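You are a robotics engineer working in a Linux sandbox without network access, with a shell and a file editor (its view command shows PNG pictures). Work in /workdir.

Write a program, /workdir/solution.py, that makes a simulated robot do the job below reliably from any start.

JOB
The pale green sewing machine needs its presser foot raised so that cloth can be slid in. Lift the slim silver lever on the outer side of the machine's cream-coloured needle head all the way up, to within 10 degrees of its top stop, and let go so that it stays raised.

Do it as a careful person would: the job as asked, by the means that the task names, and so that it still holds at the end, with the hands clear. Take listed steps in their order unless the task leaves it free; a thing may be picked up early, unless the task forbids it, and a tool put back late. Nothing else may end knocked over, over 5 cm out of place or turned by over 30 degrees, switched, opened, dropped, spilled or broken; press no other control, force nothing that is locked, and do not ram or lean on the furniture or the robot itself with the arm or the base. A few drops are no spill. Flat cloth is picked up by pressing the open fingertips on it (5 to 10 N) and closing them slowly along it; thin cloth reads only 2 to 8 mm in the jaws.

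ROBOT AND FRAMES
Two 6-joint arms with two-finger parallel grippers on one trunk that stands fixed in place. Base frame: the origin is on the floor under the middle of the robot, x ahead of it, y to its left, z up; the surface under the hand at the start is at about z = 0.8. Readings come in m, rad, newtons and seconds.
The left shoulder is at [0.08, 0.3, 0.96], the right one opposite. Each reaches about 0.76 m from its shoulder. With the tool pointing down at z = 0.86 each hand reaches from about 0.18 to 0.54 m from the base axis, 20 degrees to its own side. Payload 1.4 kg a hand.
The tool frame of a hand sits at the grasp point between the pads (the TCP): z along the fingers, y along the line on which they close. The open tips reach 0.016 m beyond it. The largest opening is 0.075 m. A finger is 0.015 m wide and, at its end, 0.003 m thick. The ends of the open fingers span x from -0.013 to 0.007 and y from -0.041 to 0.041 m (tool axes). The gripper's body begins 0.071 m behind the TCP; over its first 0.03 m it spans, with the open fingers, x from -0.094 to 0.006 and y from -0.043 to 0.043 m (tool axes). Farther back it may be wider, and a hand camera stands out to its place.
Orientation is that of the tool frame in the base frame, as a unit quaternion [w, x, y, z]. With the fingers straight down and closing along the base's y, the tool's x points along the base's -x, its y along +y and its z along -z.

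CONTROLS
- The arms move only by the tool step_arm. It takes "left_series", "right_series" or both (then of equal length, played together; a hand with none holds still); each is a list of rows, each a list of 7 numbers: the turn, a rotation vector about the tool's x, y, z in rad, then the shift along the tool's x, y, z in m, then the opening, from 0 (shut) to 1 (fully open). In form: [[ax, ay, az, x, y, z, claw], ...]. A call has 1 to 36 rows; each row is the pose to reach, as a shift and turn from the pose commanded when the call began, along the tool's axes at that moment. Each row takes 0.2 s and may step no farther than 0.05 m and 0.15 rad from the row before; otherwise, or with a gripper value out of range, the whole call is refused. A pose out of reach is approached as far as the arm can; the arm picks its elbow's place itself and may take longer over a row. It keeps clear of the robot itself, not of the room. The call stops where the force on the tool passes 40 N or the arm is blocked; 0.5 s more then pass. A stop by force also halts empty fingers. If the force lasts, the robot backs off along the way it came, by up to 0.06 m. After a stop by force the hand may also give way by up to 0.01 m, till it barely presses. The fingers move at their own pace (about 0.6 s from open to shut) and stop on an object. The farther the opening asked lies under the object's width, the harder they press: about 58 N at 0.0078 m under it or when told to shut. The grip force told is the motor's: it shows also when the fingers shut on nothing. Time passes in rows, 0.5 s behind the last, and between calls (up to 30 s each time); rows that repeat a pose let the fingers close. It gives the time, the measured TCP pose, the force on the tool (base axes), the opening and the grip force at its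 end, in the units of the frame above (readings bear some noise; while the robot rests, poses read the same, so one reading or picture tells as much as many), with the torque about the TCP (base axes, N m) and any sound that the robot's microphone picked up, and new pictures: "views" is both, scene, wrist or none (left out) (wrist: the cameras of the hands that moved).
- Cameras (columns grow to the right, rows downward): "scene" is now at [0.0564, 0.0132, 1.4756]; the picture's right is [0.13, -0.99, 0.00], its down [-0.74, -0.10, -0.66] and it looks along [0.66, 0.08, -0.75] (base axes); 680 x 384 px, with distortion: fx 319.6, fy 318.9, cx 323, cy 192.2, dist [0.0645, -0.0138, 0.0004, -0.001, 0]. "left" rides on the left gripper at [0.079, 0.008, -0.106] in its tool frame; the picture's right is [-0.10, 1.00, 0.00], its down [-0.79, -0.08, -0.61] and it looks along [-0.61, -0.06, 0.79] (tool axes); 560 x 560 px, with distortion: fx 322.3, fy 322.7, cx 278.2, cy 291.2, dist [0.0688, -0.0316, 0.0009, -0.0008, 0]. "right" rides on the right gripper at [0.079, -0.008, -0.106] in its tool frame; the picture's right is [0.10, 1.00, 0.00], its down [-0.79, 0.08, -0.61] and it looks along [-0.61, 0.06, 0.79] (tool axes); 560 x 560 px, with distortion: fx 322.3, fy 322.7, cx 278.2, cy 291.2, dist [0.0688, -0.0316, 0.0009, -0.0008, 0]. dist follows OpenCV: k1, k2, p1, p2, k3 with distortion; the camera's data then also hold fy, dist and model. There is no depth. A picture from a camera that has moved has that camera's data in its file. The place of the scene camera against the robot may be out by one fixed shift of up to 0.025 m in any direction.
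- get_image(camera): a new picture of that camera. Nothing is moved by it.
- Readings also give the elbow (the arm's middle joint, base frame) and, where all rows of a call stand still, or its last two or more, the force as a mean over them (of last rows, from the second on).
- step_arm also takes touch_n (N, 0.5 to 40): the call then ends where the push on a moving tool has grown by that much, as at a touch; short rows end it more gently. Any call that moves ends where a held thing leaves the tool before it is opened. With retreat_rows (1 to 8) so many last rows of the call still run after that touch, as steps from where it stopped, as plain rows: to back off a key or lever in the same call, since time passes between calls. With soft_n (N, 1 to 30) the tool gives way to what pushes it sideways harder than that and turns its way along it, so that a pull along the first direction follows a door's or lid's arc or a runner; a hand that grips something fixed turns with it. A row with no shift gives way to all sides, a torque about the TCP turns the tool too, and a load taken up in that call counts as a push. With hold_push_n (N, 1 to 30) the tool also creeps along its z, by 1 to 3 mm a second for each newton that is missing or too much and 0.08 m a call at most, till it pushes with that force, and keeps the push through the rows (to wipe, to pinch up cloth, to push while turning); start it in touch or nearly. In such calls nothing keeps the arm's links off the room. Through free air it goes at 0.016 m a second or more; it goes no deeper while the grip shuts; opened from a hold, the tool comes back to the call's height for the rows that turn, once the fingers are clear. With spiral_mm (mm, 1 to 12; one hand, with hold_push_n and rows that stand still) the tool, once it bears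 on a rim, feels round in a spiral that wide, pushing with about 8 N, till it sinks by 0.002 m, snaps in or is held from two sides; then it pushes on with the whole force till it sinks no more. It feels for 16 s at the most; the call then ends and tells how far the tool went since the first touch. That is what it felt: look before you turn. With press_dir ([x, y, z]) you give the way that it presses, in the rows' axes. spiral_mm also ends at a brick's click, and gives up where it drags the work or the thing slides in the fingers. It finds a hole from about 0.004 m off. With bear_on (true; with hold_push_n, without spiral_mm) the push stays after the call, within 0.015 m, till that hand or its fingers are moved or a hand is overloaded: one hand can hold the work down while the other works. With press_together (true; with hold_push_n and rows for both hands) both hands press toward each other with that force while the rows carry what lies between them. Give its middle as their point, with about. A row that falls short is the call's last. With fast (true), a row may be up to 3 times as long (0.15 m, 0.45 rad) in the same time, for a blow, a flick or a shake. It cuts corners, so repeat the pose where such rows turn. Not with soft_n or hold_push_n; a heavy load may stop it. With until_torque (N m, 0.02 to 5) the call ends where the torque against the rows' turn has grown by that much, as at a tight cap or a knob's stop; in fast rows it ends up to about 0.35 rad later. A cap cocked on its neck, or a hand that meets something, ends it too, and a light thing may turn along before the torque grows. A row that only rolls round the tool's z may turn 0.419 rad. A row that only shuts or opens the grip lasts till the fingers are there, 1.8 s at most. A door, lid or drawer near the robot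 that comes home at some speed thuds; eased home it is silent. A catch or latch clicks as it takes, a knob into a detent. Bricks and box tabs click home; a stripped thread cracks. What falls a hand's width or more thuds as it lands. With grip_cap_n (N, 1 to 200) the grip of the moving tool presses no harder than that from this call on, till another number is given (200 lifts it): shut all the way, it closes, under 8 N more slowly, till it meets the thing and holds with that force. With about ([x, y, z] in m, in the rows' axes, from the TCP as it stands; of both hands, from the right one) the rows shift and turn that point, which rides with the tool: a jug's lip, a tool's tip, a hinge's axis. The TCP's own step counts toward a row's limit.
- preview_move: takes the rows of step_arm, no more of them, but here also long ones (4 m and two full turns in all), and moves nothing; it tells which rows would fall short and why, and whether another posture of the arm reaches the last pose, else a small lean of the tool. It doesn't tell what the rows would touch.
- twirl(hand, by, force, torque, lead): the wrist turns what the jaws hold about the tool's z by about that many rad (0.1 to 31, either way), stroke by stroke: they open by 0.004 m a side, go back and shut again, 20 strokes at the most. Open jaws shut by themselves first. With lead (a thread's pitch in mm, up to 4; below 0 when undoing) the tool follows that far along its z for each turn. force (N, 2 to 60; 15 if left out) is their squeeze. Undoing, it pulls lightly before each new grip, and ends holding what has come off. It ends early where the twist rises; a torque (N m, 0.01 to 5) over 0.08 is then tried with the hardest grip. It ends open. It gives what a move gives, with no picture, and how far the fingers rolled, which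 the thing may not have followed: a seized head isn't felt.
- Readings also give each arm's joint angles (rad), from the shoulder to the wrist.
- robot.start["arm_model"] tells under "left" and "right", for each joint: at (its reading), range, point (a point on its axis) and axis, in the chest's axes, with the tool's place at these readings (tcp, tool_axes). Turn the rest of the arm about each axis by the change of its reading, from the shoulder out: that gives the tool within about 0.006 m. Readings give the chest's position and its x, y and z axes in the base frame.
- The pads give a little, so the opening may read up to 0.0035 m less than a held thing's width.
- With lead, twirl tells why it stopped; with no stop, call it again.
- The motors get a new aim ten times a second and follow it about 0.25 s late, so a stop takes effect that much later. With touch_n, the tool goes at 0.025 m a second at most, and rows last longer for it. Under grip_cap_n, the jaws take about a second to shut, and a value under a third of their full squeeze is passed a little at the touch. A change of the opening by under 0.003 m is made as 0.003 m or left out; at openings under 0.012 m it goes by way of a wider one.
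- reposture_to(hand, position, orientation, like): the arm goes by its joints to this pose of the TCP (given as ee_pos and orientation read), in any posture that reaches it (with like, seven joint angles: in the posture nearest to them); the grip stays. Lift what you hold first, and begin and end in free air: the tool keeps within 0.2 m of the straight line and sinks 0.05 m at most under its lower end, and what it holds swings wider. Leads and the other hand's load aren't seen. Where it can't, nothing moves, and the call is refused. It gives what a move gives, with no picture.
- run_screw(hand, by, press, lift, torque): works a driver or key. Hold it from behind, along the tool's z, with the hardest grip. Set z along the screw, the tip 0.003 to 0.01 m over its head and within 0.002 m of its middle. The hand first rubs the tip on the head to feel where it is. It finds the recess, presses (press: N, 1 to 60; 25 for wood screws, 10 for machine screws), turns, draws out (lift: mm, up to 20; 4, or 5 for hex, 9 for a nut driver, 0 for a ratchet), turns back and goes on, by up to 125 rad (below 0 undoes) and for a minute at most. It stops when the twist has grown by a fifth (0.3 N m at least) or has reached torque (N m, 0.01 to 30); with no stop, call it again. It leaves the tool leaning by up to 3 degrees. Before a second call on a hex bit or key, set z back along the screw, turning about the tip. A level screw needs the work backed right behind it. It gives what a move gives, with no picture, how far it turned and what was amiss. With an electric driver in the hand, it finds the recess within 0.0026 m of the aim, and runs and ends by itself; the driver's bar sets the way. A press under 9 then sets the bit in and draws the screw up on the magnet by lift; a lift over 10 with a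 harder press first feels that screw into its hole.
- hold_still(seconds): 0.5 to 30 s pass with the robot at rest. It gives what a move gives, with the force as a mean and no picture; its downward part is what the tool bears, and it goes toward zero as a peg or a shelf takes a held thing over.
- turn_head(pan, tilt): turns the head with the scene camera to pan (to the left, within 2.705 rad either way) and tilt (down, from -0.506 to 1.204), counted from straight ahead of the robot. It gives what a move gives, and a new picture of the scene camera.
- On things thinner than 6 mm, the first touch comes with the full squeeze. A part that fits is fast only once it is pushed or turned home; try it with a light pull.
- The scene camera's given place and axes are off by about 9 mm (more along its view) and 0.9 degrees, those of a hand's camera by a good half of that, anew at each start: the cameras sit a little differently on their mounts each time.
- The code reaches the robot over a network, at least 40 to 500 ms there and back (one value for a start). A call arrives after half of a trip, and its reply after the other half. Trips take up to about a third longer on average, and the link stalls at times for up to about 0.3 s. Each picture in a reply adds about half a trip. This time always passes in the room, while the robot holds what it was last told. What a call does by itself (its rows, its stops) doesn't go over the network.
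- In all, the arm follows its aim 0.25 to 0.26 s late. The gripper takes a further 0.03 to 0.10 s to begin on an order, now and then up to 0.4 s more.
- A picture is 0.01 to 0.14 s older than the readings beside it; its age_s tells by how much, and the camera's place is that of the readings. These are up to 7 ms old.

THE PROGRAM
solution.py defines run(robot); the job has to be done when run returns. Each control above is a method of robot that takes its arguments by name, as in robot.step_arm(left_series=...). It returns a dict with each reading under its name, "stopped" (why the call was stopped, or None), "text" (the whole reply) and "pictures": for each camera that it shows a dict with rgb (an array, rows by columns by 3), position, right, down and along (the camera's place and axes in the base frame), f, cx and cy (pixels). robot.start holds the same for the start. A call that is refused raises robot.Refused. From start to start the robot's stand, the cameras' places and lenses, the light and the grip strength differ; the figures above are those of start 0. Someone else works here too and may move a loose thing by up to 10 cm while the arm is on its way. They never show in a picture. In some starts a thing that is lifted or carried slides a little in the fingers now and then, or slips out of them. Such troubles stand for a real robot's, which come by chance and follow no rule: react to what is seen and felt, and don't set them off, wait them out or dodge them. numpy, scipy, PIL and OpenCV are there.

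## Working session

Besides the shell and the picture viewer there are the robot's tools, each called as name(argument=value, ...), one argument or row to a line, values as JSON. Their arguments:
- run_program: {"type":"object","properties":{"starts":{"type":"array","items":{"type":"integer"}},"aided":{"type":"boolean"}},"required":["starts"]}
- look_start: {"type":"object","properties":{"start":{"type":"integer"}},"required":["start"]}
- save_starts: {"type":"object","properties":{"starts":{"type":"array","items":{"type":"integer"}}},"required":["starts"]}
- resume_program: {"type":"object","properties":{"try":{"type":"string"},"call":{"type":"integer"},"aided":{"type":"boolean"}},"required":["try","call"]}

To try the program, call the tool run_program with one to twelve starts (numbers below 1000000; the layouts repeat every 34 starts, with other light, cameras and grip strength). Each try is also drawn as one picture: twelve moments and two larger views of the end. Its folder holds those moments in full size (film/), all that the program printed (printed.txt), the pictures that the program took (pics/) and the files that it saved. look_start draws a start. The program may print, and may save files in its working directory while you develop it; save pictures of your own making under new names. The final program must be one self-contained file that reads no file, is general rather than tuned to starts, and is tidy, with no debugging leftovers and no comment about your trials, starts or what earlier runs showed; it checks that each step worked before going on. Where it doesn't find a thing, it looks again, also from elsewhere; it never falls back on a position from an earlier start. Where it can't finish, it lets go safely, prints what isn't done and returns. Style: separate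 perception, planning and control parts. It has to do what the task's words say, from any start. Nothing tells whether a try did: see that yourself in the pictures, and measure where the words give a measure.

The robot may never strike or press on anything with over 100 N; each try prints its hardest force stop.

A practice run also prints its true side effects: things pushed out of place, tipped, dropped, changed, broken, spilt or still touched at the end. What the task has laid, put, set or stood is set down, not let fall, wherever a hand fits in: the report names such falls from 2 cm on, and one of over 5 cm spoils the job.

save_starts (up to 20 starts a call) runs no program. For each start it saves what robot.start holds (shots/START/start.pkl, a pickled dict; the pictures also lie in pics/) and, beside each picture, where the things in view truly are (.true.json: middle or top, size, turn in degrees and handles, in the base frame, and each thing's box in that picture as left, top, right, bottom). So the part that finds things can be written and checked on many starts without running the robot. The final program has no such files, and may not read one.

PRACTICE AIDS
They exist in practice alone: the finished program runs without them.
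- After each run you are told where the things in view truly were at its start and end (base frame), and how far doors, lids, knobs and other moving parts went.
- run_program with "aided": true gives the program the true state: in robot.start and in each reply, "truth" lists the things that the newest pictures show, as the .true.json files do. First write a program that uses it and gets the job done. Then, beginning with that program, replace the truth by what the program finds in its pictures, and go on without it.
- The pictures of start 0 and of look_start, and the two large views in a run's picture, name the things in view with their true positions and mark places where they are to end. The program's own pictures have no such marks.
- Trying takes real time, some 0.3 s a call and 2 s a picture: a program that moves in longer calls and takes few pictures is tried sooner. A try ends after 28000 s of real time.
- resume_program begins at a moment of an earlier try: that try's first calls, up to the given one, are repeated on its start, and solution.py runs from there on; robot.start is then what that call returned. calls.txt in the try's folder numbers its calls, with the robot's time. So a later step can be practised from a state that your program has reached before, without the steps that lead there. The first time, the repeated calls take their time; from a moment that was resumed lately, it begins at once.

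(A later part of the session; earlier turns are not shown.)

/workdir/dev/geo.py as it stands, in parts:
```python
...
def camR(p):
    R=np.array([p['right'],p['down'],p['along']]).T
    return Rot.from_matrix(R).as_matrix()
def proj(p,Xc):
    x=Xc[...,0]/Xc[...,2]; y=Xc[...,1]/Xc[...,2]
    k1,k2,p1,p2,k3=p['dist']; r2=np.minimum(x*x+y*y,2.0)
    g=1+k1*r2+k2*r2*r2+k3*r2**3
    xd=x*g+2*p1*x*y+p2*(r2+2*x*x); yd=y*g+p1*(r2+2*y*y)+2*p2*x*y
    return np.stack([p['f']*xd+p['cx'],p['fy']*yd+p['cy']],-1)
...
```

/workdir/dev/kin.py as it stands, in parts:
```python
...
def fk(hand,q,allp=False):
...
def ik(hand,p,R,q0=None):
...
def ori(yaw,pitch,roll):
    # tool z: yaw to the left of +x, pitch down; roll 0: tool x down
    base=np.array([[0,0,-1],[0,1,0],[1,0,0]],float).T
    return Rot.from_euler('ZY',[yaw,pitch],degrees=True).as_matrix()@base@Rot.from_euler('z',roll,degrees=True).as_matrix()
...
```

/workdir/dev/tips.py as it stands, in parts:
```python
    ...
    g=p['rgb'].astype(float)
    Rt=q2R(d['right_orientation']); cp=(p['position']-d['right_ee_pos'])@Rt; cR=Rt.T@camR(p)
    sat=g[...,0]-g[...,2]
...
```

View /workdir/pics/z.png

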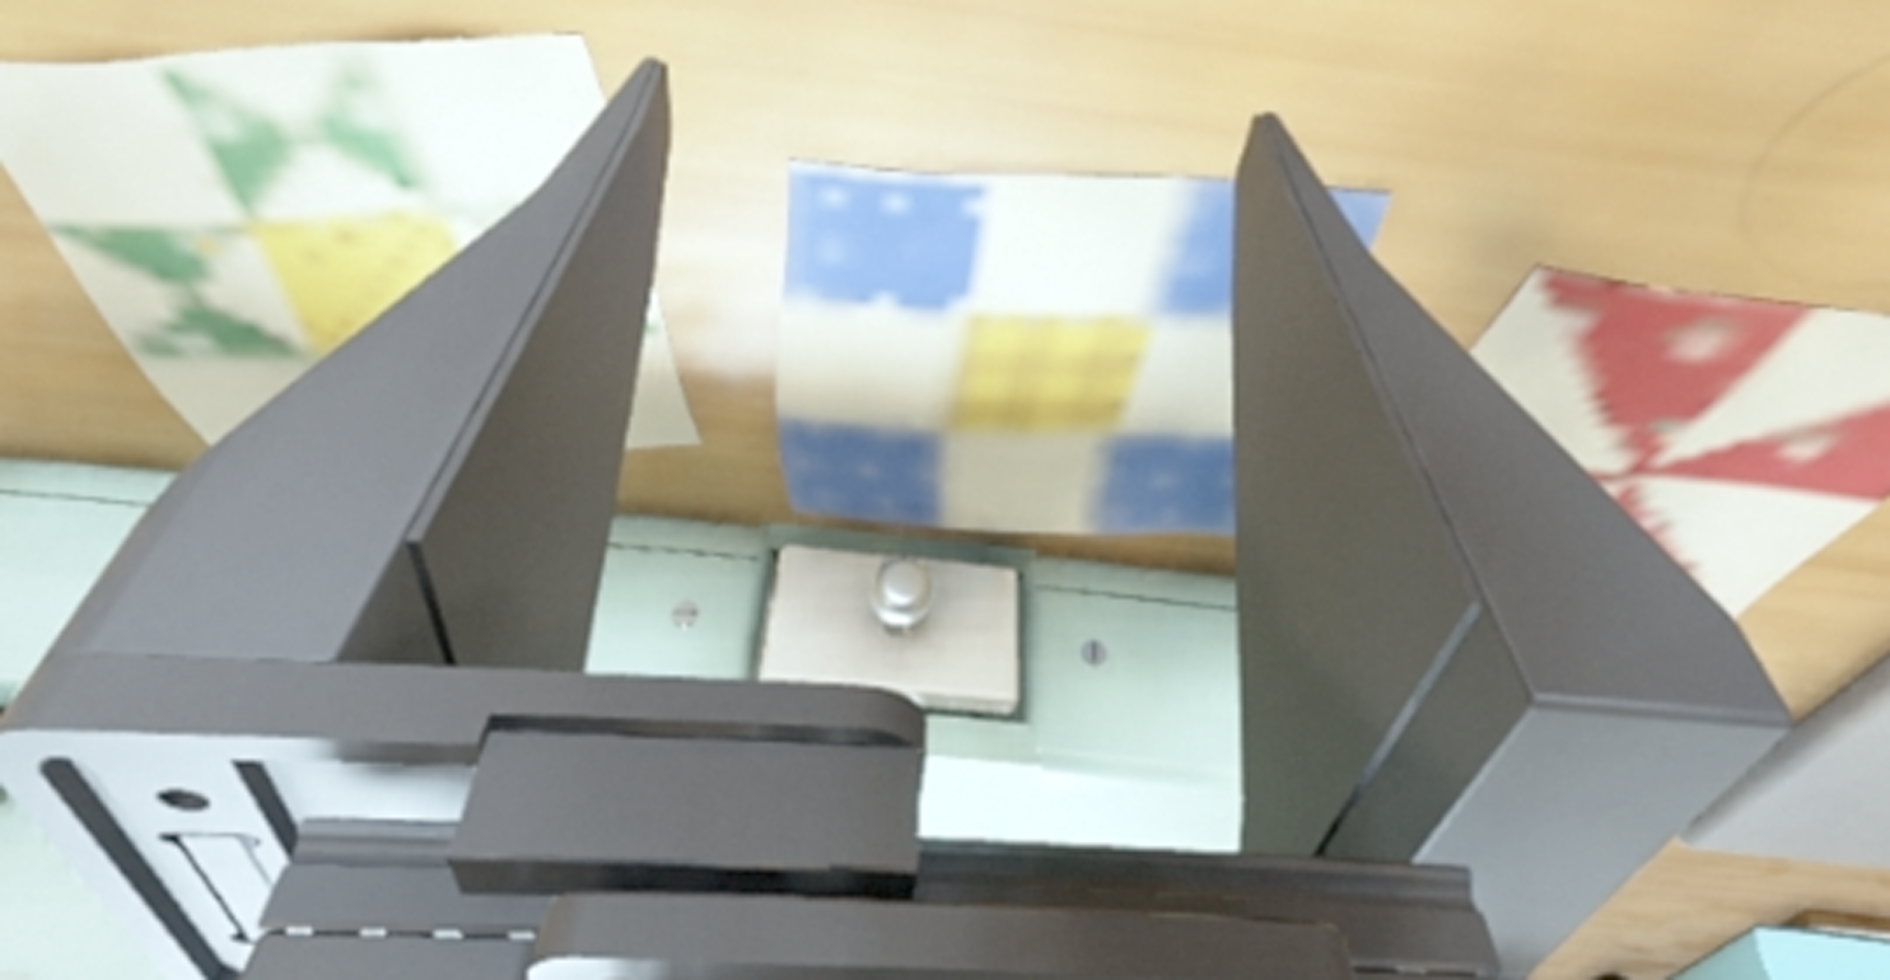

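```bash
cd /workdir/dev; cat > fing.py <<'E'
from geo import *
def q2R(q): return Rot.from_quat([q[1],q[2],q[3],q[0]]).as_matrix()
Rs=[]
for s in range(34):
    d=pickle.load(open(f'../shots/{s}/start.pkl','rb')); p=d['pictures']['right']
    Rs.append(q2R(d['right_orientation']).T@camR(p))
cR=Rot.from_matrix(Rs).mean().as_matrix(); cp=np.array([.0785,-.0093,-.1064]); print(cR.T)
def ray(u):
    K=np.array([[p['f'],0,p['cx']],[0,p['fy'],p['cy']],[0,0,1]])
    return cR@np.r_[cv2.undistortPoints(np.array([[u]],float),K,p['dist']).ravel(),1]
def ony(u,y,c): r=ray(u); return c+r*(y-c[1])/r[1]
a,b=ray((188,248.6)),ray((367.2,263.6))
s=least_squares(lambda t:(cp+b*t[1]-cp-a*t[0])-[0,.078,0],[.14,.14]); A,B=cp+a*s.x[0],cp+b*s.x[1]; print(A,B)
s=least_squares(lambda c:np.r_[proj(p,(A-c)@cR)-(185.7,257),proj(p,(B-c)@cR)-(361.6,272)],cp); c=s.x; print(c-cp,s.fun)
z=lambda x,y:((x+.5)/3.5-.5,(y+.5)/3.5-.5+240)
print('left'); 
for u in [(665,64),(670,130),(640,330),(585,665),(415,541),(453,662)]: print(u,ony(z(*u),-.0375,c))
print('right')
for u in [(1255,117),(1234,185),(1236,500),(1242,850),(1477,606),(1318,851)]: print(u,ony(z(*u),.0375,c))
E
python fing.py
```

```text
[[ 0.0978  0.9952 -0.0001]
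 [-0.787   0.0773 -0.6121]
 [-0.6092  0.06    0.7908]]
[ 0.0049 -0.0406  0.0139] [0.0049 0.0374 0.0139]
[ 0.0045  0.0013 -0.    ] [-0.023   0.2727  0.0225 -0.2825]
left
(665, 64) [ 0.0084 -0.0375  0.0082]
(670, 130) [-0.001  -0.0375  0.008 ]
(640, 330) [-0.0151 -0.0375 -0.0124]
(585, 665) [-0.0343 -0.0375 -0.0422]
(415, 541) [ 0.0163 -0.0375 -0.0621]
(453, 662) [ 0.002  -0.0375 -0.0622]
right
(1255, 117) [0.0015 0.0375 0.0179]
(1234, 185) [-0.0102  0.0375  0.018 ]
(1236, 500) [-0.0355  0.0375 -0.0156]
(1242, 850) [-0.0584  0.0375 -0.0473]
(1477, 606) [ 0.0085  0.0375 -0.0573]
(1318, 851) [-0.0347  0.0375 -0.0569]
```

```bash
cd /workdir/dev; sed -i 's/cp=np.array(\[.0785,-.0093,-.1064\])/cp=np.array([.0785,-.0077,-.1064])/; s/\[0,.078,0\]/[0,.0787,0]/' fing.py; python fing.py
```

```text
[[ 0.0978  0.9952 -0.0001]
 [-0.787   0.0773 -0.6121]
 [-0.6092  0.06    0.7908]]
[ 0.0042 -0.0393  0.015 ] [0.0043 0.0394 0.015 ]
[ 0.0045  0.0013 -0.    ] [-0.023   0.2727  0.0225 -0.2825]
left
(665, 64) [ 0.0044 -0.0375  0.0145]
(670, 130) [-0.0056 -0.0375  0.0142]
(640, 330) [-0.0204 -0.0375 -0.0073]
(585, 665) [-0.0407 -0.0375 -0.0387]
(415, 541) [ 0.0127 -0.0375 -0.0597]
(453, 662) [-0.0024 -0.0375 -0.0598]
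right
(1255, 117) [0.0044 0.0375 0.0135]
(1234, 185) [-0.0068  0.0375  0.0136]
(1236, 500) [-0.0312  0.0375 -0.0188]
(1242, 850) [-0.0533  0.0375 -0.0494]
(1477, 606) [ 0.0112  0.0375 -0.0591]
(1318, 851) [-0.0304  0.0375 -0.0587]
```

```bash
cd /workdir/dev; cat >> fing.py <<'E'
def onfront(u):
    r=ray(u); n=np.array([1,0,.095]); return c+r*(np.array([.0045,0,.015])@n-c@n)/(r@n)
print('outer')
for u in [(648,59),(540,186),(210,450),(0,710),(1275,114),(1372,256),(1737,625),(1790,718)]: print(u,onfront(z(*u)))
for u in [(925,700),(330,660),(1470,870),(1250,850)]: print(u,z(*u))
E
python fing.py | tail -13
cat > ik2.py <<'E'
from kin import *
np.set_printoptions(precision=2,suppress=True)
for yaw in (-40,-45,-50):
  for up in (0,10,20):
    for lean in (0,5):
        R=Rot.from_euler('xy',[-lean,-up],degrees=True).as_matrix()@ori(yaw,0,90)
        P=np.array([.738,-.14,1.0])+[-.018,-.003,-.056]-R@[-.006,-.0375,.015]
        q,e=ik('right',P,R); _,_,pts=fk('right',q,True)
        print(yaw,up,lean,round(e*1000,1),q,'wrist',pts[4],pts[5],pts[6],'elbow',pts[3])
E
python ik2.py
```

```text
outer
(648, 59) [ 0.0045 -0.0397  0.0151]
(540, 186) [ 0.0073 -0.0436 -0.0147]
(210, 450) [ 0.0108 -0.0551 -0.0517]
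(0, 710) [ 0.0127 -0.0556 -0.0718]
(1275, 114) [0.0046 0.0402 0.0143]
(1372, 256) [ 0.0074  0.0434 -0.016 ]
(1737, 625) [ 0.0116  0.0564 -0.0594]
(1790, 718) [ 0.0122  0.0557 -0.0665]
(925, 700) (263.92857142857144, 439.6428571428571)
(330, 660) (93.92857142857143, 428.2142857142857)
(1470, 870) (419.64285714285717, 488.2142857142857)
(1250, 850) (356.7857142857143, 482.5)
-40 0 0 0.0 [ 0.46  1.07  0.    1.18 -0.68  2.73  1.57] wrist [ 0.49 -0.09  0.98] [ 0.56 -0.06  1.02] [ 0.58 -0.08  0.98] elbow [ 0.29 -0.19  1.09]
-40 0 5 0.0 [ 0.46  1.11  0.    1.17 -0.85  2.73  1.38] wrist [ 0.49 -0.09  0.96] [ 0.55 -0.06  1.01] [ 0.58 -0.08  0.98] elbow [ 0.29 -0.19  1.08]
-40 10 0 0.0 [ 0.46  1.18  0.    1.17 -1.12  2.72  1.38] wrist [ 0.49 -0.09  0.93] [ 0.54 -0.06  0.99] [ 0.58 -0.08  0.96] elbow [ 0.3  -0.18  1.06]
-40 10 5 0.0 [ 0.46  1.25  0.    1.11 -1.25  2.7   1.2 ] wrist [ 0.49 -0.08  0.91] [ 0.54 -0.06  0.98] [ 0.58 -0.08  0.95] elbow [ 0.3  -0.18  1.04]
-40 20 0 0.0 [ 0.46  1.36  0.    1.02 -1.44  2.68  1.22] wrist [ 0.5  -0.08  0.88] [ 0.53 -0.07  0.96] [ 0.58 -0.08  0.93] elbow [ 0.31 -0.18  1.02]
-40 20 5 0.0 [ 0.46  1.45  0.    0.89 -1.51  2.66  1.05] wrist [ 0.51 -0.08  0.87] [ 0.53 -0.06  0.95] [ 0.58 -0.08  0.93] elbow [ 0.31 -0.17  0.99]
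-45 0 0 0.0 [ 0.47  1.13  0.    1.06 -0.61  2.83  1.57] wrist [ 0.5  -0.08  0.98] [ 0.56 -0.04  1.02] [ 0.59 -0.07  0.98] elbow [ 0.29 -0.18  1.07]
-45 0 5 0.0 [ 0.48  1.19  0.    1.04 -0.85  2.83  1.32] wrist [ 0.5  -0.07  0.96] [ 0.56 -0.04  1.01] [ 0.59 -0.06  0.97] elbow [ 0.3  -0.18  1.06]
-45 10 0 0.0 [ 0.48  1.26  0.    1.03 -1.11  2.82  1.32] wrist [ 0.5  -0.07  0.93] [ 0.55 -0.05  0.99] [ 0.59 -0.07  0.96] elbow [ 0.3  -0.18  1.04]
-45 10 5 0.0 [ 0.48  1.36  0.    0.91 -1.27  2.8   1.09] wrist [ 0.51 -0.07  0.9 ] [ 0.54 -0.05  0.98] [ 0.59 -0.06  0.95] elbow [ 0.31 -0.17  1.02]
-45 20 0 0.0 [ 0.48  1.47  0.    0.8  -1.43  2.77  1.12] wrist [ 0.51 -0.07  0.88] [ 0.54 -0.05  0.96] [ 0.58 -0.07  0.93] elbow [ 0.31 -0.17  0.99]
-45 20 5 0.0 [ 0.48  1.62  0.    0.53 -1.46  2.74  0.92] wrist [ 0.52 -0.06  0.86] [ 0.54 -0.05  0.94] [ 0.59 -0.06  0.93] elbow [ 0.31 -0.17  0.95]
-50 0 0 0.0 [ 0.49  1.2   0.    0.9  -0.54  2.93  1.57] wrist [ 0.51 -0.06  0.98] [ 0.57 -0.03  1.02] [ 0.6  -0.06  0.98] elbow [ 0.3  -0.18  1.06]
-50 0 5 0.0 [ 0.49  1.3   0.    0.85 -0.88  2.92  1.21] wrist [ 0.51 -0.06  0.95] [ 0.56 -0.03  1.01] [ 0.6  -0.05  0.97] elbow [ 0.3  -0.17  1.03]
-50 10 0 0.0 [ 0.49  1.37  0.    0.82 -1.13  2.91  1.21] wrist [ 0.51 -0.06  0.92] [ 0.55 -0.04  0.99] [ 0.59 -0.06  0.96] elbow [ 0.31 -0.17  1.01]
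-50 10 5 0.0 [ 0.49  1.56  0.    0.52 -1.27  2.88  0.91] wrist [ 0.52 -0.05  0.89] [ 0.55 -0.04  0.97] [ 0.59 -0.05  0.95] elbow [ 0.31 -0.17  0.96]
-50 20 0 1.6 [ 0.49  1.74  0.    0.24 -1.28  2.86  0.99] wrist [ 0.53 -0.05  0.87] [ 0.54 -0.04  0.96] [ 0.59 -0.06  0.94] elbow [ 0.31 -0.17  0.92]
-50 20 5 9.9 [ 0.49  1.76  0.    0.24 -1.36  2.8   0.87] wrist [ 0.53 -0.05  0.86] [ 0.54 -0.05  0.95] [ 0.59 -0.06  0.93] elbow [ 0.31 -0.17  0.91]
```

```bash
cd /workdir/dev; cat > p1_head.py <<'E'
"""Raise the presser foot of the sewing machine by its lever.

The machine is found by matching its outline to the edges in a picture, first roughly with
the head camera, then closely with the right hand's camera, which also sees the fingers.
The lower finger of the open hand goes under the lever's end and follows its arc to the top
stop. The hand then draws back, and the lever's angle is measured again.

Machine frame: the origin is the lever's pivot, x runs from the front to the back, y out of
the head's outer face and z up. The lever's angle counts down from its top stop, where it
lies level and points to the front.
"""
import itertools
from dataclasses import dataclass

import cv2
import numpy as np
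from scipy.spatial.transform import Rotation

HAND = "right"
TABLE_Z = 0.8


# ------------------------------------------------------------------ geometry

@dataclass(frozen=True)
class Pose:
    """A rigid placement: axes as columns, and the origin."""
    axes: np.ndarray
    origin: np.ndarray

    def place(self, points):
        return np.asarray(points) @ self.axes.T + self.origin

    def local(self, points):
        return (np.asarray(points) - self.origin) @ self.axes

    def __matmul__(self, other):
        return Pose(self.axes @ other.axes, self.place(other.origin))

    def inverse(self):
        return Pose(self.axes.T, -self.origin @ self.axes)

    def nudged(self, step):
        """Turned about its origin by step[:3] and shifted by step[3:], in the outer axes."""
        return Pose(Rotation.from_rotvec(step[:3]).as_matrix() @ self.axes, self.origin + step[3:])

    def offset_from(self, other):
        """The step that nudges the other pose to this one."""
        return np.r_[Rotation.from_matrix(self.axes @ other.axes.T).as_rotvec(), self.origin - other.origin]


def turn(axis, degrees):
    return Rotation.from_euler(axis, degrees, degrees=True).as_matrix()


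def unit(vectors):
    return vectors / np.linalg.norm(vectors, axis=-1, keepdims=True)


@dataclass(frozen=True)
class Block:
    """A box with rounded edges."""
    low: tuple
    high: tuple
    radius: float

    def silhouette(self, eye):
        """The straight pieces of its outline as seen from the eye, as pairs of end points."""
        core = np.array([np.add(self.low, self.radius), np.subtract(self.high, self.radius)])
        pieces = []
        for along, side_a, side_b in itertools.product(range(3), (0, 1), (0, 1)):
            across = [(along + 1) % 3, (along + 2) % 3]
            centre = core[[side_a, side_b], across]
            sight = eye[across] - centre
            spread = np.arccos(min(1.0, self.radius / np.hypot(*sight)))
            for bearing in np.arctan2(sight[1], sight[0]) + np.array([-spread, spread]):
                normal = np.array([np.cos(bearing), np.sin(bearing)])
                if (normal[0] > 0) == side_a and (normal[1] > 0) == side_b:
                    piece = core.copy()
                    piece[:, across] = centre + self.radius * normal
                    pieces.append(piece)
        return np.reshape(pieces, (-1, 2, 3))

    def hides(self, points, eye):
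        inset = 0.2 * self.radius
        bounds = np.array([np.add(self.low, inset), np.subtract(self.high, inset)])
        crossings = (bounds[:, None] - eye) / (points - eye + 1e-12)
        enters, leaves = crossings.min(0).max(1), crossings.max(0).min(1)
        return (enters < leaves) & (enters < 1.0)


def sample(pieces, eye, spacing):
    """Points and directions along straight pieces, about `spacing` rad apart for the eye."""
    sights = unit(pieces - eye)
    counts = (np.linalg.norm(sights[:, 1] - sights[:, 0], axis=1) / spacing).astype(int)
    index = np.repeat(np.arange(len(pieces)), counts)
    share = (np.arange(len(index)) - np.repeat(np.cumsum(counts) - counts, counts) + 0.5) / counts[index]
    runs = (pieces[:, 1] - pieces[:, 0])[index]
    return pieces[index, 0] + share[:, None] * runs, unit(runs)


def chain(corners):
    corners = np.asarray(corners)
    return np.stack([corners[:-1], corners[1:]], axis=1)


# -------------------------------------------------------------------- shapes

BED = Block((-0.090, -0.400, -0.200), (0.090, 0.010, -0.140), 0.004)
HEAD = Block((-0.0453, -0.083, -0.0644), (0.0453, -0.005, 0.080), 0.016)
BEAM = Block((-0.040, -0.330, -0.009), (0.040, -0.040, 0.074), 0.016)
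PILLAR = Block((-0.059, -0.390, -0.160), (0.059, -0.290, 0.072), 0.015)
BODY = (BED, HEAD, BEAM, PILLAR)
NEEDLE_PLATE = chain([(-0.040, -0.082, -0.1396), (0.020, -0.082, -0.1396), (0.020, -0.0075, -0.1396),
                      (-0.040, -0.0075, -0.1396), (-0.040, -0.082, -0.1396)])
LEVER = Block((-0.055, -0.0025, -0.004), (0.005, 0.0065, 0.004), 0.0012)
LEVER_TRAVEL = 60.0

# One finger in the tool frame, with y counted outward from its pad.
PAD_CORNER = (-0.006, 0.0, 0.0145)
FINGER_EDGES = np.concatenate([
    chain([(0.0045, 0.0025, 0.0147), (0.0073, 0.006, -0.015), (0.0105, 0.0165, -0.048)]),
    chain([(0.0045, 0.0, 0.0145), PAD_CORNER, (-0.036, 0.0, -0.028)])])
FINGER_HULL = np.array([(0.005, 0.0, 0.016), (0.005, 0.003, 0.016), (-0.007, 0.0, 0.015), (-0.055, 0.0, -0.056),
                        (0.012, 0.019, -0.055), (0.013, 0.019, -0.072), (-0.03, 0.019, -0.072)])
PALM_HULL = np.array(list(itertools.product((-0.05, 0.013), (-0.056, 0.056), (-0.085, -0.068))))


def on_both_fingers(points, gap):
    outer = points + np.array([0.0, gap / 2, 0.0])
    return outer, outer * np.array([1.0, -1.0, 1.0])


def machine_outline(eye, spacing):
    points, directions = [], []
    for owner in BODY:
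        pieces = owner.silhouette(eye)
        if owner is BED:
            pieces = np.concatenate([pieces, NEEDLE_PLATE])
        own_points, own_directions = sample(pieces, eye, spacing)
        hidden = np.any([block.hides(own_points, eye) for block in BODY if block is not owner], axis=0)
        points.append(own_points[~hidden])
        directions.append(own_directions[~hidden])
    return np.concatenate(points), np.concatenate(directions)


def lever_outline(eye, spacing):
    return sample(LEVER.silhouette(eye), eye, spacing)


def fingers_outline(gap):
    pieces = np.concatenate(on_both_fingers(FINGER_EDGES, gap))
    return lambda eye, spacing: sample(pieces, eye, spacing)


def lever_pose(angle):
    return Pose(turn("y", -angle), np.zeros(3))


E
cat > p2_perc.py <<'E'
# ---------------------------------------------------------------- perception

class View:
    """A picture with its camera. Poses are in the base frame as that camera's readings give it."""

    def __init__(self, picture):
        axes = np.array([picture["right"], picture["down"], picture["along"]]).T
        self.camera = Pose(Rotation.from_matrix(axes).as_matrix(), np.array(picture["position"], float))
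        self.focal = np.array([picture["f"], picture.get("fy", picture["f"])])
        self.centre = np.array([picture["cx"], picture["cy"]])
        self.distortion = picture.get("dist", np.zeros(5))
        rgb = np.asarray(picture["rgb"], np.float32)
        self.tones = cv2.GaussianBlur(np.log(rgb + 0.25 * rgb.mean() + 1.0), (0, 0), 0.7)
        self.clear = np.pad(np.ones(np.subtract(rgb.shape[:2], 8), np.uint8), 4)
        self.fine_edges = self._edge_field(0.6)
        self.coarse_edges = self._edge_field(1.6)

    def _edge_field(self, blur):
        """Each pixel's edge as (cos, sin) of twice its normal's angle; of length 1 where it is distinct."""
        tones = cv2.GaussianBlur(self.tones, (0, 0), blur)
        dx, dy = (cv2.Sobel(tones, cv2.CV_32F, *order, scale=1 / 8) for order in ((1, 0), (0, 1)))
        xx, yy, xy = (dx * dx).sum(2), (dy * dy).sum(2), (dx * dy).sum(2)
        faint = 0.04 / np.hypot(1.0, blur)
        return np.dstack([xx - yy, 2 * xy]) / (xx + yy + faint ** 2)[..., None].astype(np.float32)

    def project(self, points):
        seen = self.camera.local(points)
        x, y = (seen[:, :2] / np.maximum(seen[:, 2:], 0.005)).T
        k1, k2, p1, p2, k3 = self.distortion
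        r2 = np.minimum(x * x + y * y, 2.0)
        radial = 1 + r2 * (k1 + r2 * (k2 + r2 * k3))
        bent = np.c_[x * radial + 2 * p1 * x * y + p2 * (r2 + 2 * x * x),
                     y * radial + p1 * (r2 + 2 * y * y) + 2 * p2 * x * y]
        return bent * self.focal + self.centre

    def mask_hand(self, fingers, gap):
        """Leaves out the part of the picture that the robot's own hand covers."""
        for hull in (*on_both_fingers(FINGER_HULL, gap), PALM_HULL):
            corners = cv2.convexHull(self.project(fingers.place(hull)).round().astype(np.int32))
            cv2.fillConvexPoly(self.clear, corners, 0)
            cv2.polylines(self.clear, [corners], True, 0, 7)

    def trace(self, outline, pose, spacing=4.0):
        """The outline's points in the clear part of the picture: in its own frame, in pixels, and their normals."""
        points, directions = outline(pose.local(self.camera.origin), spacing / self.focal[0])
        pixels = self.project(pose.place(points))
        tangents = unit(self.project(pose.place(points + 1e-4 * directions)) - pixels)
        columns, rows = np.clip(pixels.round(), 0, np.subtract(self.clear.shape[::-1], 1)).astype(int).T
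        shown = self.clear[rows, columns] > 0
        return points[shown], pixels[shown], tangents[shown][:, ::-1] * np.array([1.0, -1.0])

    def agreement(self, outline, pose, expected, spacing=4.0):
        """How well the outline lies on edges, up to 1. It counts as having `expected` points at least."""
        _, pixels, normals = self.trace(outline, pose, spacing)
        if len(pixels) == 0:
            return 0.0
        found = _pick(self.fine_edges, pixels[None])[0]
        return float((found * _doubled(normals)).sum() / max(len(pixels), expected))

    def best_shift(self, outline, pose, reach, expected):
        """Slides the outline over the picture by up to `reach` pixels; gives the best score and its pose."""
        points, pixels, normals = self.trace(outline, pose, 6.0)
        if len(pixels) < expected / 3:
            return 0.0, pose
        corner = pixels.min(0).astype(int)
        columns, rows = (pixels.round().astype(int) - corner).T
        stencil = np.zeros((rows.max() + 1, columns.max() + 1, 2), np.float32)
        stencil[rows, columns] = _doubled(normals)
        move = np.float32([[1, 0, reach - corner[0]], [0, 1, reach - corner[1]]])
        window = cv2.warpAffine(self.coarse_edges, move, np.add(stencil.shape[1::-1], 2 * reach).tolist(),
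                                flags=cv2.INTER_NEAREST)
        _, score, _, spot = cv2.minMaxLoc(cv2.matchTemplate(window, stencil, cv2.TM_CCORR))
        depth = np.median(self.camera.local(pose.place(points))[:, 2])
        shift = self.camera.axes[:, :2] @ (np.subtract(spot, reach) / self.focal * depth)
        return score / max(len(pixels), expected), Pose(pose.axes, pose.origin + shift)

    def nearest_edges(self, pixels, normals, reach):
        """How far along each normal the most telling edge lies, and how much it is to be trusted."""
        steps = np.arange(-reach - 0.5, reach + 0.51, 0.25)
        line = pixels[:, None] + steps[:, None] * normals[:, None]
        tangents = (normals[:, ::-1] * np.array([1.0, -1.0]))[:, None]
        profile = np.mean([_pick(self.tones, line + k * tangents, cv2.INTER_CUBIC) for k in (-2, 0, 2)], axis=0)
        contrast = np.linalg.norm(profile[:, 4:] - profile[:, :-4], axis=2)
        steps = steps[2:-2]
        peaks = (contrast >= np.roll(contrast, 1, 1)) & (contrast >= np.roll(contrast, -1, 1))
        peaks[:, [0, -1]] = False
        trust = peaks * contrast / (contrast + 0.08)
        best = (trust * np.exp(-0.5 * (steps / reach) ** 2)).argmax(1)
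        return steps[best], trust[np.arange(len(best)), best]

    def refine(self, outline, pose, prior, spread, reaches):
        """Fits the pose to the edges, held softly to the prior by its spread (three rad, three m)."""
        stiffness = np.diag(np.asarray(spread) ** -2.0)
        for reach in reaches:
            points, pixels, normals = self.trace(outline, pose)
            if len(points) < 12:
                break
            gaps, trust = self.nearest_edges(pixels, normals, reach)
            slopes = np.stack([((self.project(pose.nudged(1e-5 * e).place(points)) - pixels) * normals).sum(1) / 1e-5
                               for e in np.eye(6)], axis=1)
            step = np.zeros(6)
            for _ in range(5):
                weights = trust / (1 + ((slopes @ step - gaps) / (0.3 * reach)) ** 2) / reach
                step = np.linalg.solve(slopes.T @ (slopes * weights[:, None]) + stiffness,
                                       slopes.T @ (gaps * weights) - stiffness @ pose.offset_from(prior))
            pose = pose.nudged(step)
        return pose

    def locate(self, outline, guesses, reach, spread, expected, tried):
        """The best fit of the outline near any of the guessed poses, with its agreement."""
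        ranked = sorted(((*self.best_shift(outline, guess, reach, expected), guess) for guess in guesses),
                        key=lambda entry: -entry[0])
        fits = [self.refine(outline, shifted, guess, spread, (8, 6, 4, 3, 2, 2))
                for _, shifted, guess in ranked[:tried]]
        return max(((fit, self.agreement(outline, fit, expected)) for fit in fits), key=lambda entry: entry[1])


def _pick(image, pixels, method=cv2.INTER_LINEAR):
    return cv2.remap(image, pixels.astype(np.float32), None, method, borderMode=cv2.BORDER_REPLICATE)


def _doubled(normals):
    return np.c_[normals[:, 0] ** 2 - normals[:, 1] ** 2, 2 * normals[:, 0] * normals[:, 1]]


def find_machine_on_table(view):
    """Searches the table within the arm's range. Gives the machine's pose, set upright, and the agreement."""
    height = TABLE_Z - BED.low[2]
    guesses = [Pose(turn("z", yaw), np.array([x, y, height]))
               for x in np.arange(0.50, 0.91, 0.05) for y in np.arange(-0.5, 0.41, 0.1) for yaw in range(-24, 25, 6)]
    spread = (0.015, 0.015, 0.1, 0.1, 0.1, 0.015)
    pose, score = view.locate(machine_outline, guesses, 24, spread, expected=100, tried=12)
    yaw = np.degrees(np.arctan2(pose.axes[1, 0], pose.axes[0, 0]))
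    return Pose(turn("z", yaw), pose.origin), score


def find_machine_near(view, guess, doubt):
    """Finds the machine in a hand camera's view, up to about `doubt` m from the guess."""
    sight = guess.origin - view.camera.origin
    depths = np.arange(-np.ceil(doubt / 0.02), np.ceil(doubt / 0.02) + 1) * 0.02
    tilts = [np.zeros(3), *(0.07 * np.eye(3)), *(-0.07 * np.eye(3))]
    guesses = [guess.nudged(np.r_[tilt, depth * unit(sight)]) for depth in depths for tilt in tilts]
    reach = int(view.focal[0] * (doubt / np.linalg.norm(sight) + 0.05))
    return view.locate(machine_outline, guesses, reach, (0.1,) * 3 + (0.1,) * 3, expected=120, tried=6)


def find_fingers(view, tool, gap):
    """Where the fingers are for the hand's camera, whose mount is not exact."""
    guesses = [tool.nudged(np.r_[0, 0, 0, depth * view.camera.axes[:, 2]]) for depth in np.arange(-0.012, 0.013, 0.004)]
    return view.locate(fingers_outline(gap), guesses, 30, (0.004,) * 3 + (0.01,) * 3, expected=60, tried=3)


def find_lever(view, machine):
    """The lever's angle in degrees, and the agreement."""
    angles = np.arange(-8.0, LEVER_TRAVEL + 8.1, 0.5)
    scores = [view.agreement(lever_outline, machine @ lever_pose(angle), expected=60, spacing=2.0) for angle in angles]
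    return float(angles[np.argmax(scores)]), max(scores)


E
cat > tperc.py <<'E'
import pickle,json,time,sys
exec(open('/workdir/dev/p1_head.py').read()+open('/workdir/dev/p2_perc.py').read())
np.set_printoptions(precision=4,suppress=True,linewidth=200)
def q2R(q): return Rotation.from_quat([q[1],q[2],q[3],q[0]]).as_matrix()
def draw(p,v,items,k=1):
    im=cv2.resize(p['rgb'][...,::-1].copy(),None,fx=k,fy=k)
    for o,pose,c in items:
        for u in v.trace(o,pose)[1]: cv2.circle(im,tuple((((u+.5)*k-.5)*16).astype(int)),12,c,-1,cv2.LINE_AA,4)
    return im
def grid(ims,n,f):
    ims=list(ims)+[ims[0]*0]*(-len(ims)%n)
    cv2.imwrite(f,np.vstack([np.hstack(ims[i:i+n]) for i in range(0,len(ims),n)]))
if __name__=='__main__':
  ims=[];im2=[]
  for s in range(34):
    d=pickle.load(open(f'../shots/{s}/start.pkl','rb')); p=d['pictures']['scene']
    P=[x for x in json.load(open(f'../shots/{s}/pics/000_scene.true.json'))['things'] if 'lever' in x['name']][0]['pivot']
    t=time.time(); v=View(p); m,sc=find_machine_on_table(v); t=time.time()-t
    ims.append(draw(p,v,[(machine_outline,m,(0,0,255))]))
    p=d['pictures']['right']; v=View(p); tool=Pose(q2R(d['right_orientation']),np.array(d['right_ee_pos']))
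    f,fs=find_fingers(v,tool,.075); e=tool.inverse()@f
    im2.append(draw(p,v,[(fingers_outline(.075),f,(0,0,255))])[220:460,60:480])
    print(s,(m.origin-P).round(3),round(np.degrees(m.axes[1,0]),1),round(sc,2),round(t,1),'| fing',e.origin,np.degrees(Rotation.from_matrix(e.axes).as_rotvec()).round(1),round(fs,2))
  grid(ims[:12],3,'../pics/a.png'); grid(im2[:20],4,'../pics/z.png')
E
python tperc.py
```

```text
0 [-0.001  0.001  0.014] -0.7 0.41 3.6 | fing [-0.0052 -0.0033  0.0009] [-0.1  0.1  0. ] 0.94
1 [-0.02   0.011 -0.017] -0.2 0.54 2.7 | fing [ 0.0037 -0.0038 -0.0031] [-0.2  0.2  0.1] 0.96
2 [0.008 0.009 0.02 ] -0.1 0.66 3.0 | fing [-0.0036 -0.0034 -0.0021] [ 0.1  0.2 -0. ] 0.98
3 [-0.     0.018 -0.01 ] 0.0 0.5 3.2 | fing [ 0.0024 -0.0057  0.0117] [-0.1  0.1  0.1] 0.97
4 [0.005 0.009 0.013] 1.1 0.55 3.0 | fing [ 0.005  -0.0005  0.001 ] [ 0.1  0.2 -0. ] 0.98
5 [-0.002 -0.023  0.019] 0.3 0.65 3.1 | fing [-0.0005  0.0017  0.0004] [-0.   0.1  0. ] 0.96
6 [ 0.043  0.019 -0.006] -1.5 0.53 3.0 | fing [-0.0095 -0.0001  0.0102] [-0.1  0.1  0. ] 0.97
7 [ 0.018  0.008 -0.004] 1.2 0.66 3.3 | fing [-0.0016 -0.0017 -0.001 ] [-0.3  0.1  0.1] 0.96
8 [ 0.02  -0.022  0.016] 0.4 0.59 3.2 | fing [ 0.0033 -0.0004  0.0023] [-0.1  0.1  0.1] 0.96
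9 [-0.013  0.013  0.011] 0.5 0.55 2.8 | fing [ 0.0004 -0.0033 -0.0015] [ 0.3  0.2 -0.1] 0.96
10 [ 0.004 -0.006  0.003] 0.3 0.61 3.0 | fing [ 0.     -0.0041 -0.0015] [-0.   0.1  0. ] 0.94
11 [ 0.011 -0.006 -0.003] 1.0 0.64 3.3 | fing [-0.0067 -0.0026  0.008 ] [-0.3  0.1  0.2] 0.98
12 [ 0.011  0.015 -0.007] -0.1 0.46 3.1 | fing [-0.0014  0.0018  0.0002] [-0.   0.2  0. ] 0.95
13 [0.015 0.012 0.021] 0.2 0.64 3.1 | fing [0.001  0.0002 0.0006] [ 0.2  0.2 -0.1] 0.97
14 [ 0.01  -0.01   0.008] -0.4 0.61 3.3 | fing [ 0.0033 -0.0014 -0.0017] [-0.2  0.1  0.1] 0.94
15 [ 0.04  -0.006  0.016] 0.9 0.49 3.0 | fing [-0.0022 -0.0034  0.0046] [ 0.2  0.2 -0.1] 0.95
16 [-0.001 -0.014 -0.002] 0.7 0.65 3.1 | fing [-0.0015  0.0008  0.0035] [-0.2  0.1  0.1] 0.96
17 [-0.01   0.002  0.004] 0.4 0.68 3.6 | fing [-0.0045  0.0029 -0.0012] [-0.4  0.1  0.2] 0.96
18 [-0.005 -0.036 -0.002] 0.0 0.54 3.0 | fing [ 0.0096  0.0017 -0.0113] [-0.1  0.2  0.1] 0.94
19 [-0.014  0.012 -0.015] 0.4 0.6 3.2 | fing [ 0.0012 -0.0008  0.0034] [-0.1  0.1  0. ] 0.98
20 [-0.016 -0.022  0.005] 0.5 0.61 3.0 | fing [ 0.0013 -0.0063  0.0015] [ 0.   0.1 -0. ] 0.98
21 [0.014 0.018 0.005] 0.4 0.56 3.3 | fing [ 0.0001  0.0009 -0.0001] [-0.   0.1  0. ] 0.97
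22 [ 0.02   0.011 -0.001] 0.2 0.64 3.0 | fing [ 0.0018 -0.0014  0.0071] [-0.2  0.1  0.1] 0.97
23 [ 0.016 -0.013  0.018] 0.3 0.62 3.2 | fing [-0.0014 -0.0038 -0.0003] [ 0.3  0.1 -0.1] 0.97
24 [-0.016 -0.019  0.015] 0.4 0.63 3.3 | fing [-0.0019 -0.0005  0.0024] [ 0.   0.1 -0. ] 0.96
25 [0.015 0.    0.015] -0.0 0.59 3.2 | fing [ 0.0016 -0.0016  0.0023] [-0.3  0.1  0.2] 0.98
26 [ 0.005 -0.013  0.007] 1.0 0.53 3.0 | fing [-0.0052 -0.0021  0.0014] [-0.   0.1  0. ] 0.98
27 [0.012 0.002 0.001] 0.1 0.58 3.0 | fing [-0.0035 -0.0027 -0.0016] [-0.   0.1  0. ] 0.97
28 [-0.004  0.012  0.016] 0.4 0.64 2.9 | fing [ 0.0023 -0.0026 -0.0044] [-0.1  0.2  0.1] 0.97
29 [-0.013  0.014 -0.005] -0.5 0.62 2.9 | fing [-0.0011  0.0023 -0.0002] [-0.2  0.1  0.1] 0.97
30 [ 0.004 -0.007  0.004] 1.2 0.57 2.8 | fing [0.0007 0.0001 0.0016] [-0.1  0.1  0.1] 0.96
31 [ 0.013 -0.012  0.02 ] -0.3 0.66 2.8 | fing [-0.0015 -0.0051 -0.0033] [-0.2  0.1  0.1] 0.98
32 [-0.006 -0.014  0.011] 0.7 0.61 3.1 | fing [-0.0016 -0.0002  0.0031] [ 0.1  0.1 -0. ] 0.98
33 [-0.017 -0.01   0.002] 1.1 0.61 3.1 | fing [-0.0081 -0.0048  0.0028] [-0.3  0.   0.1] 0.98
```

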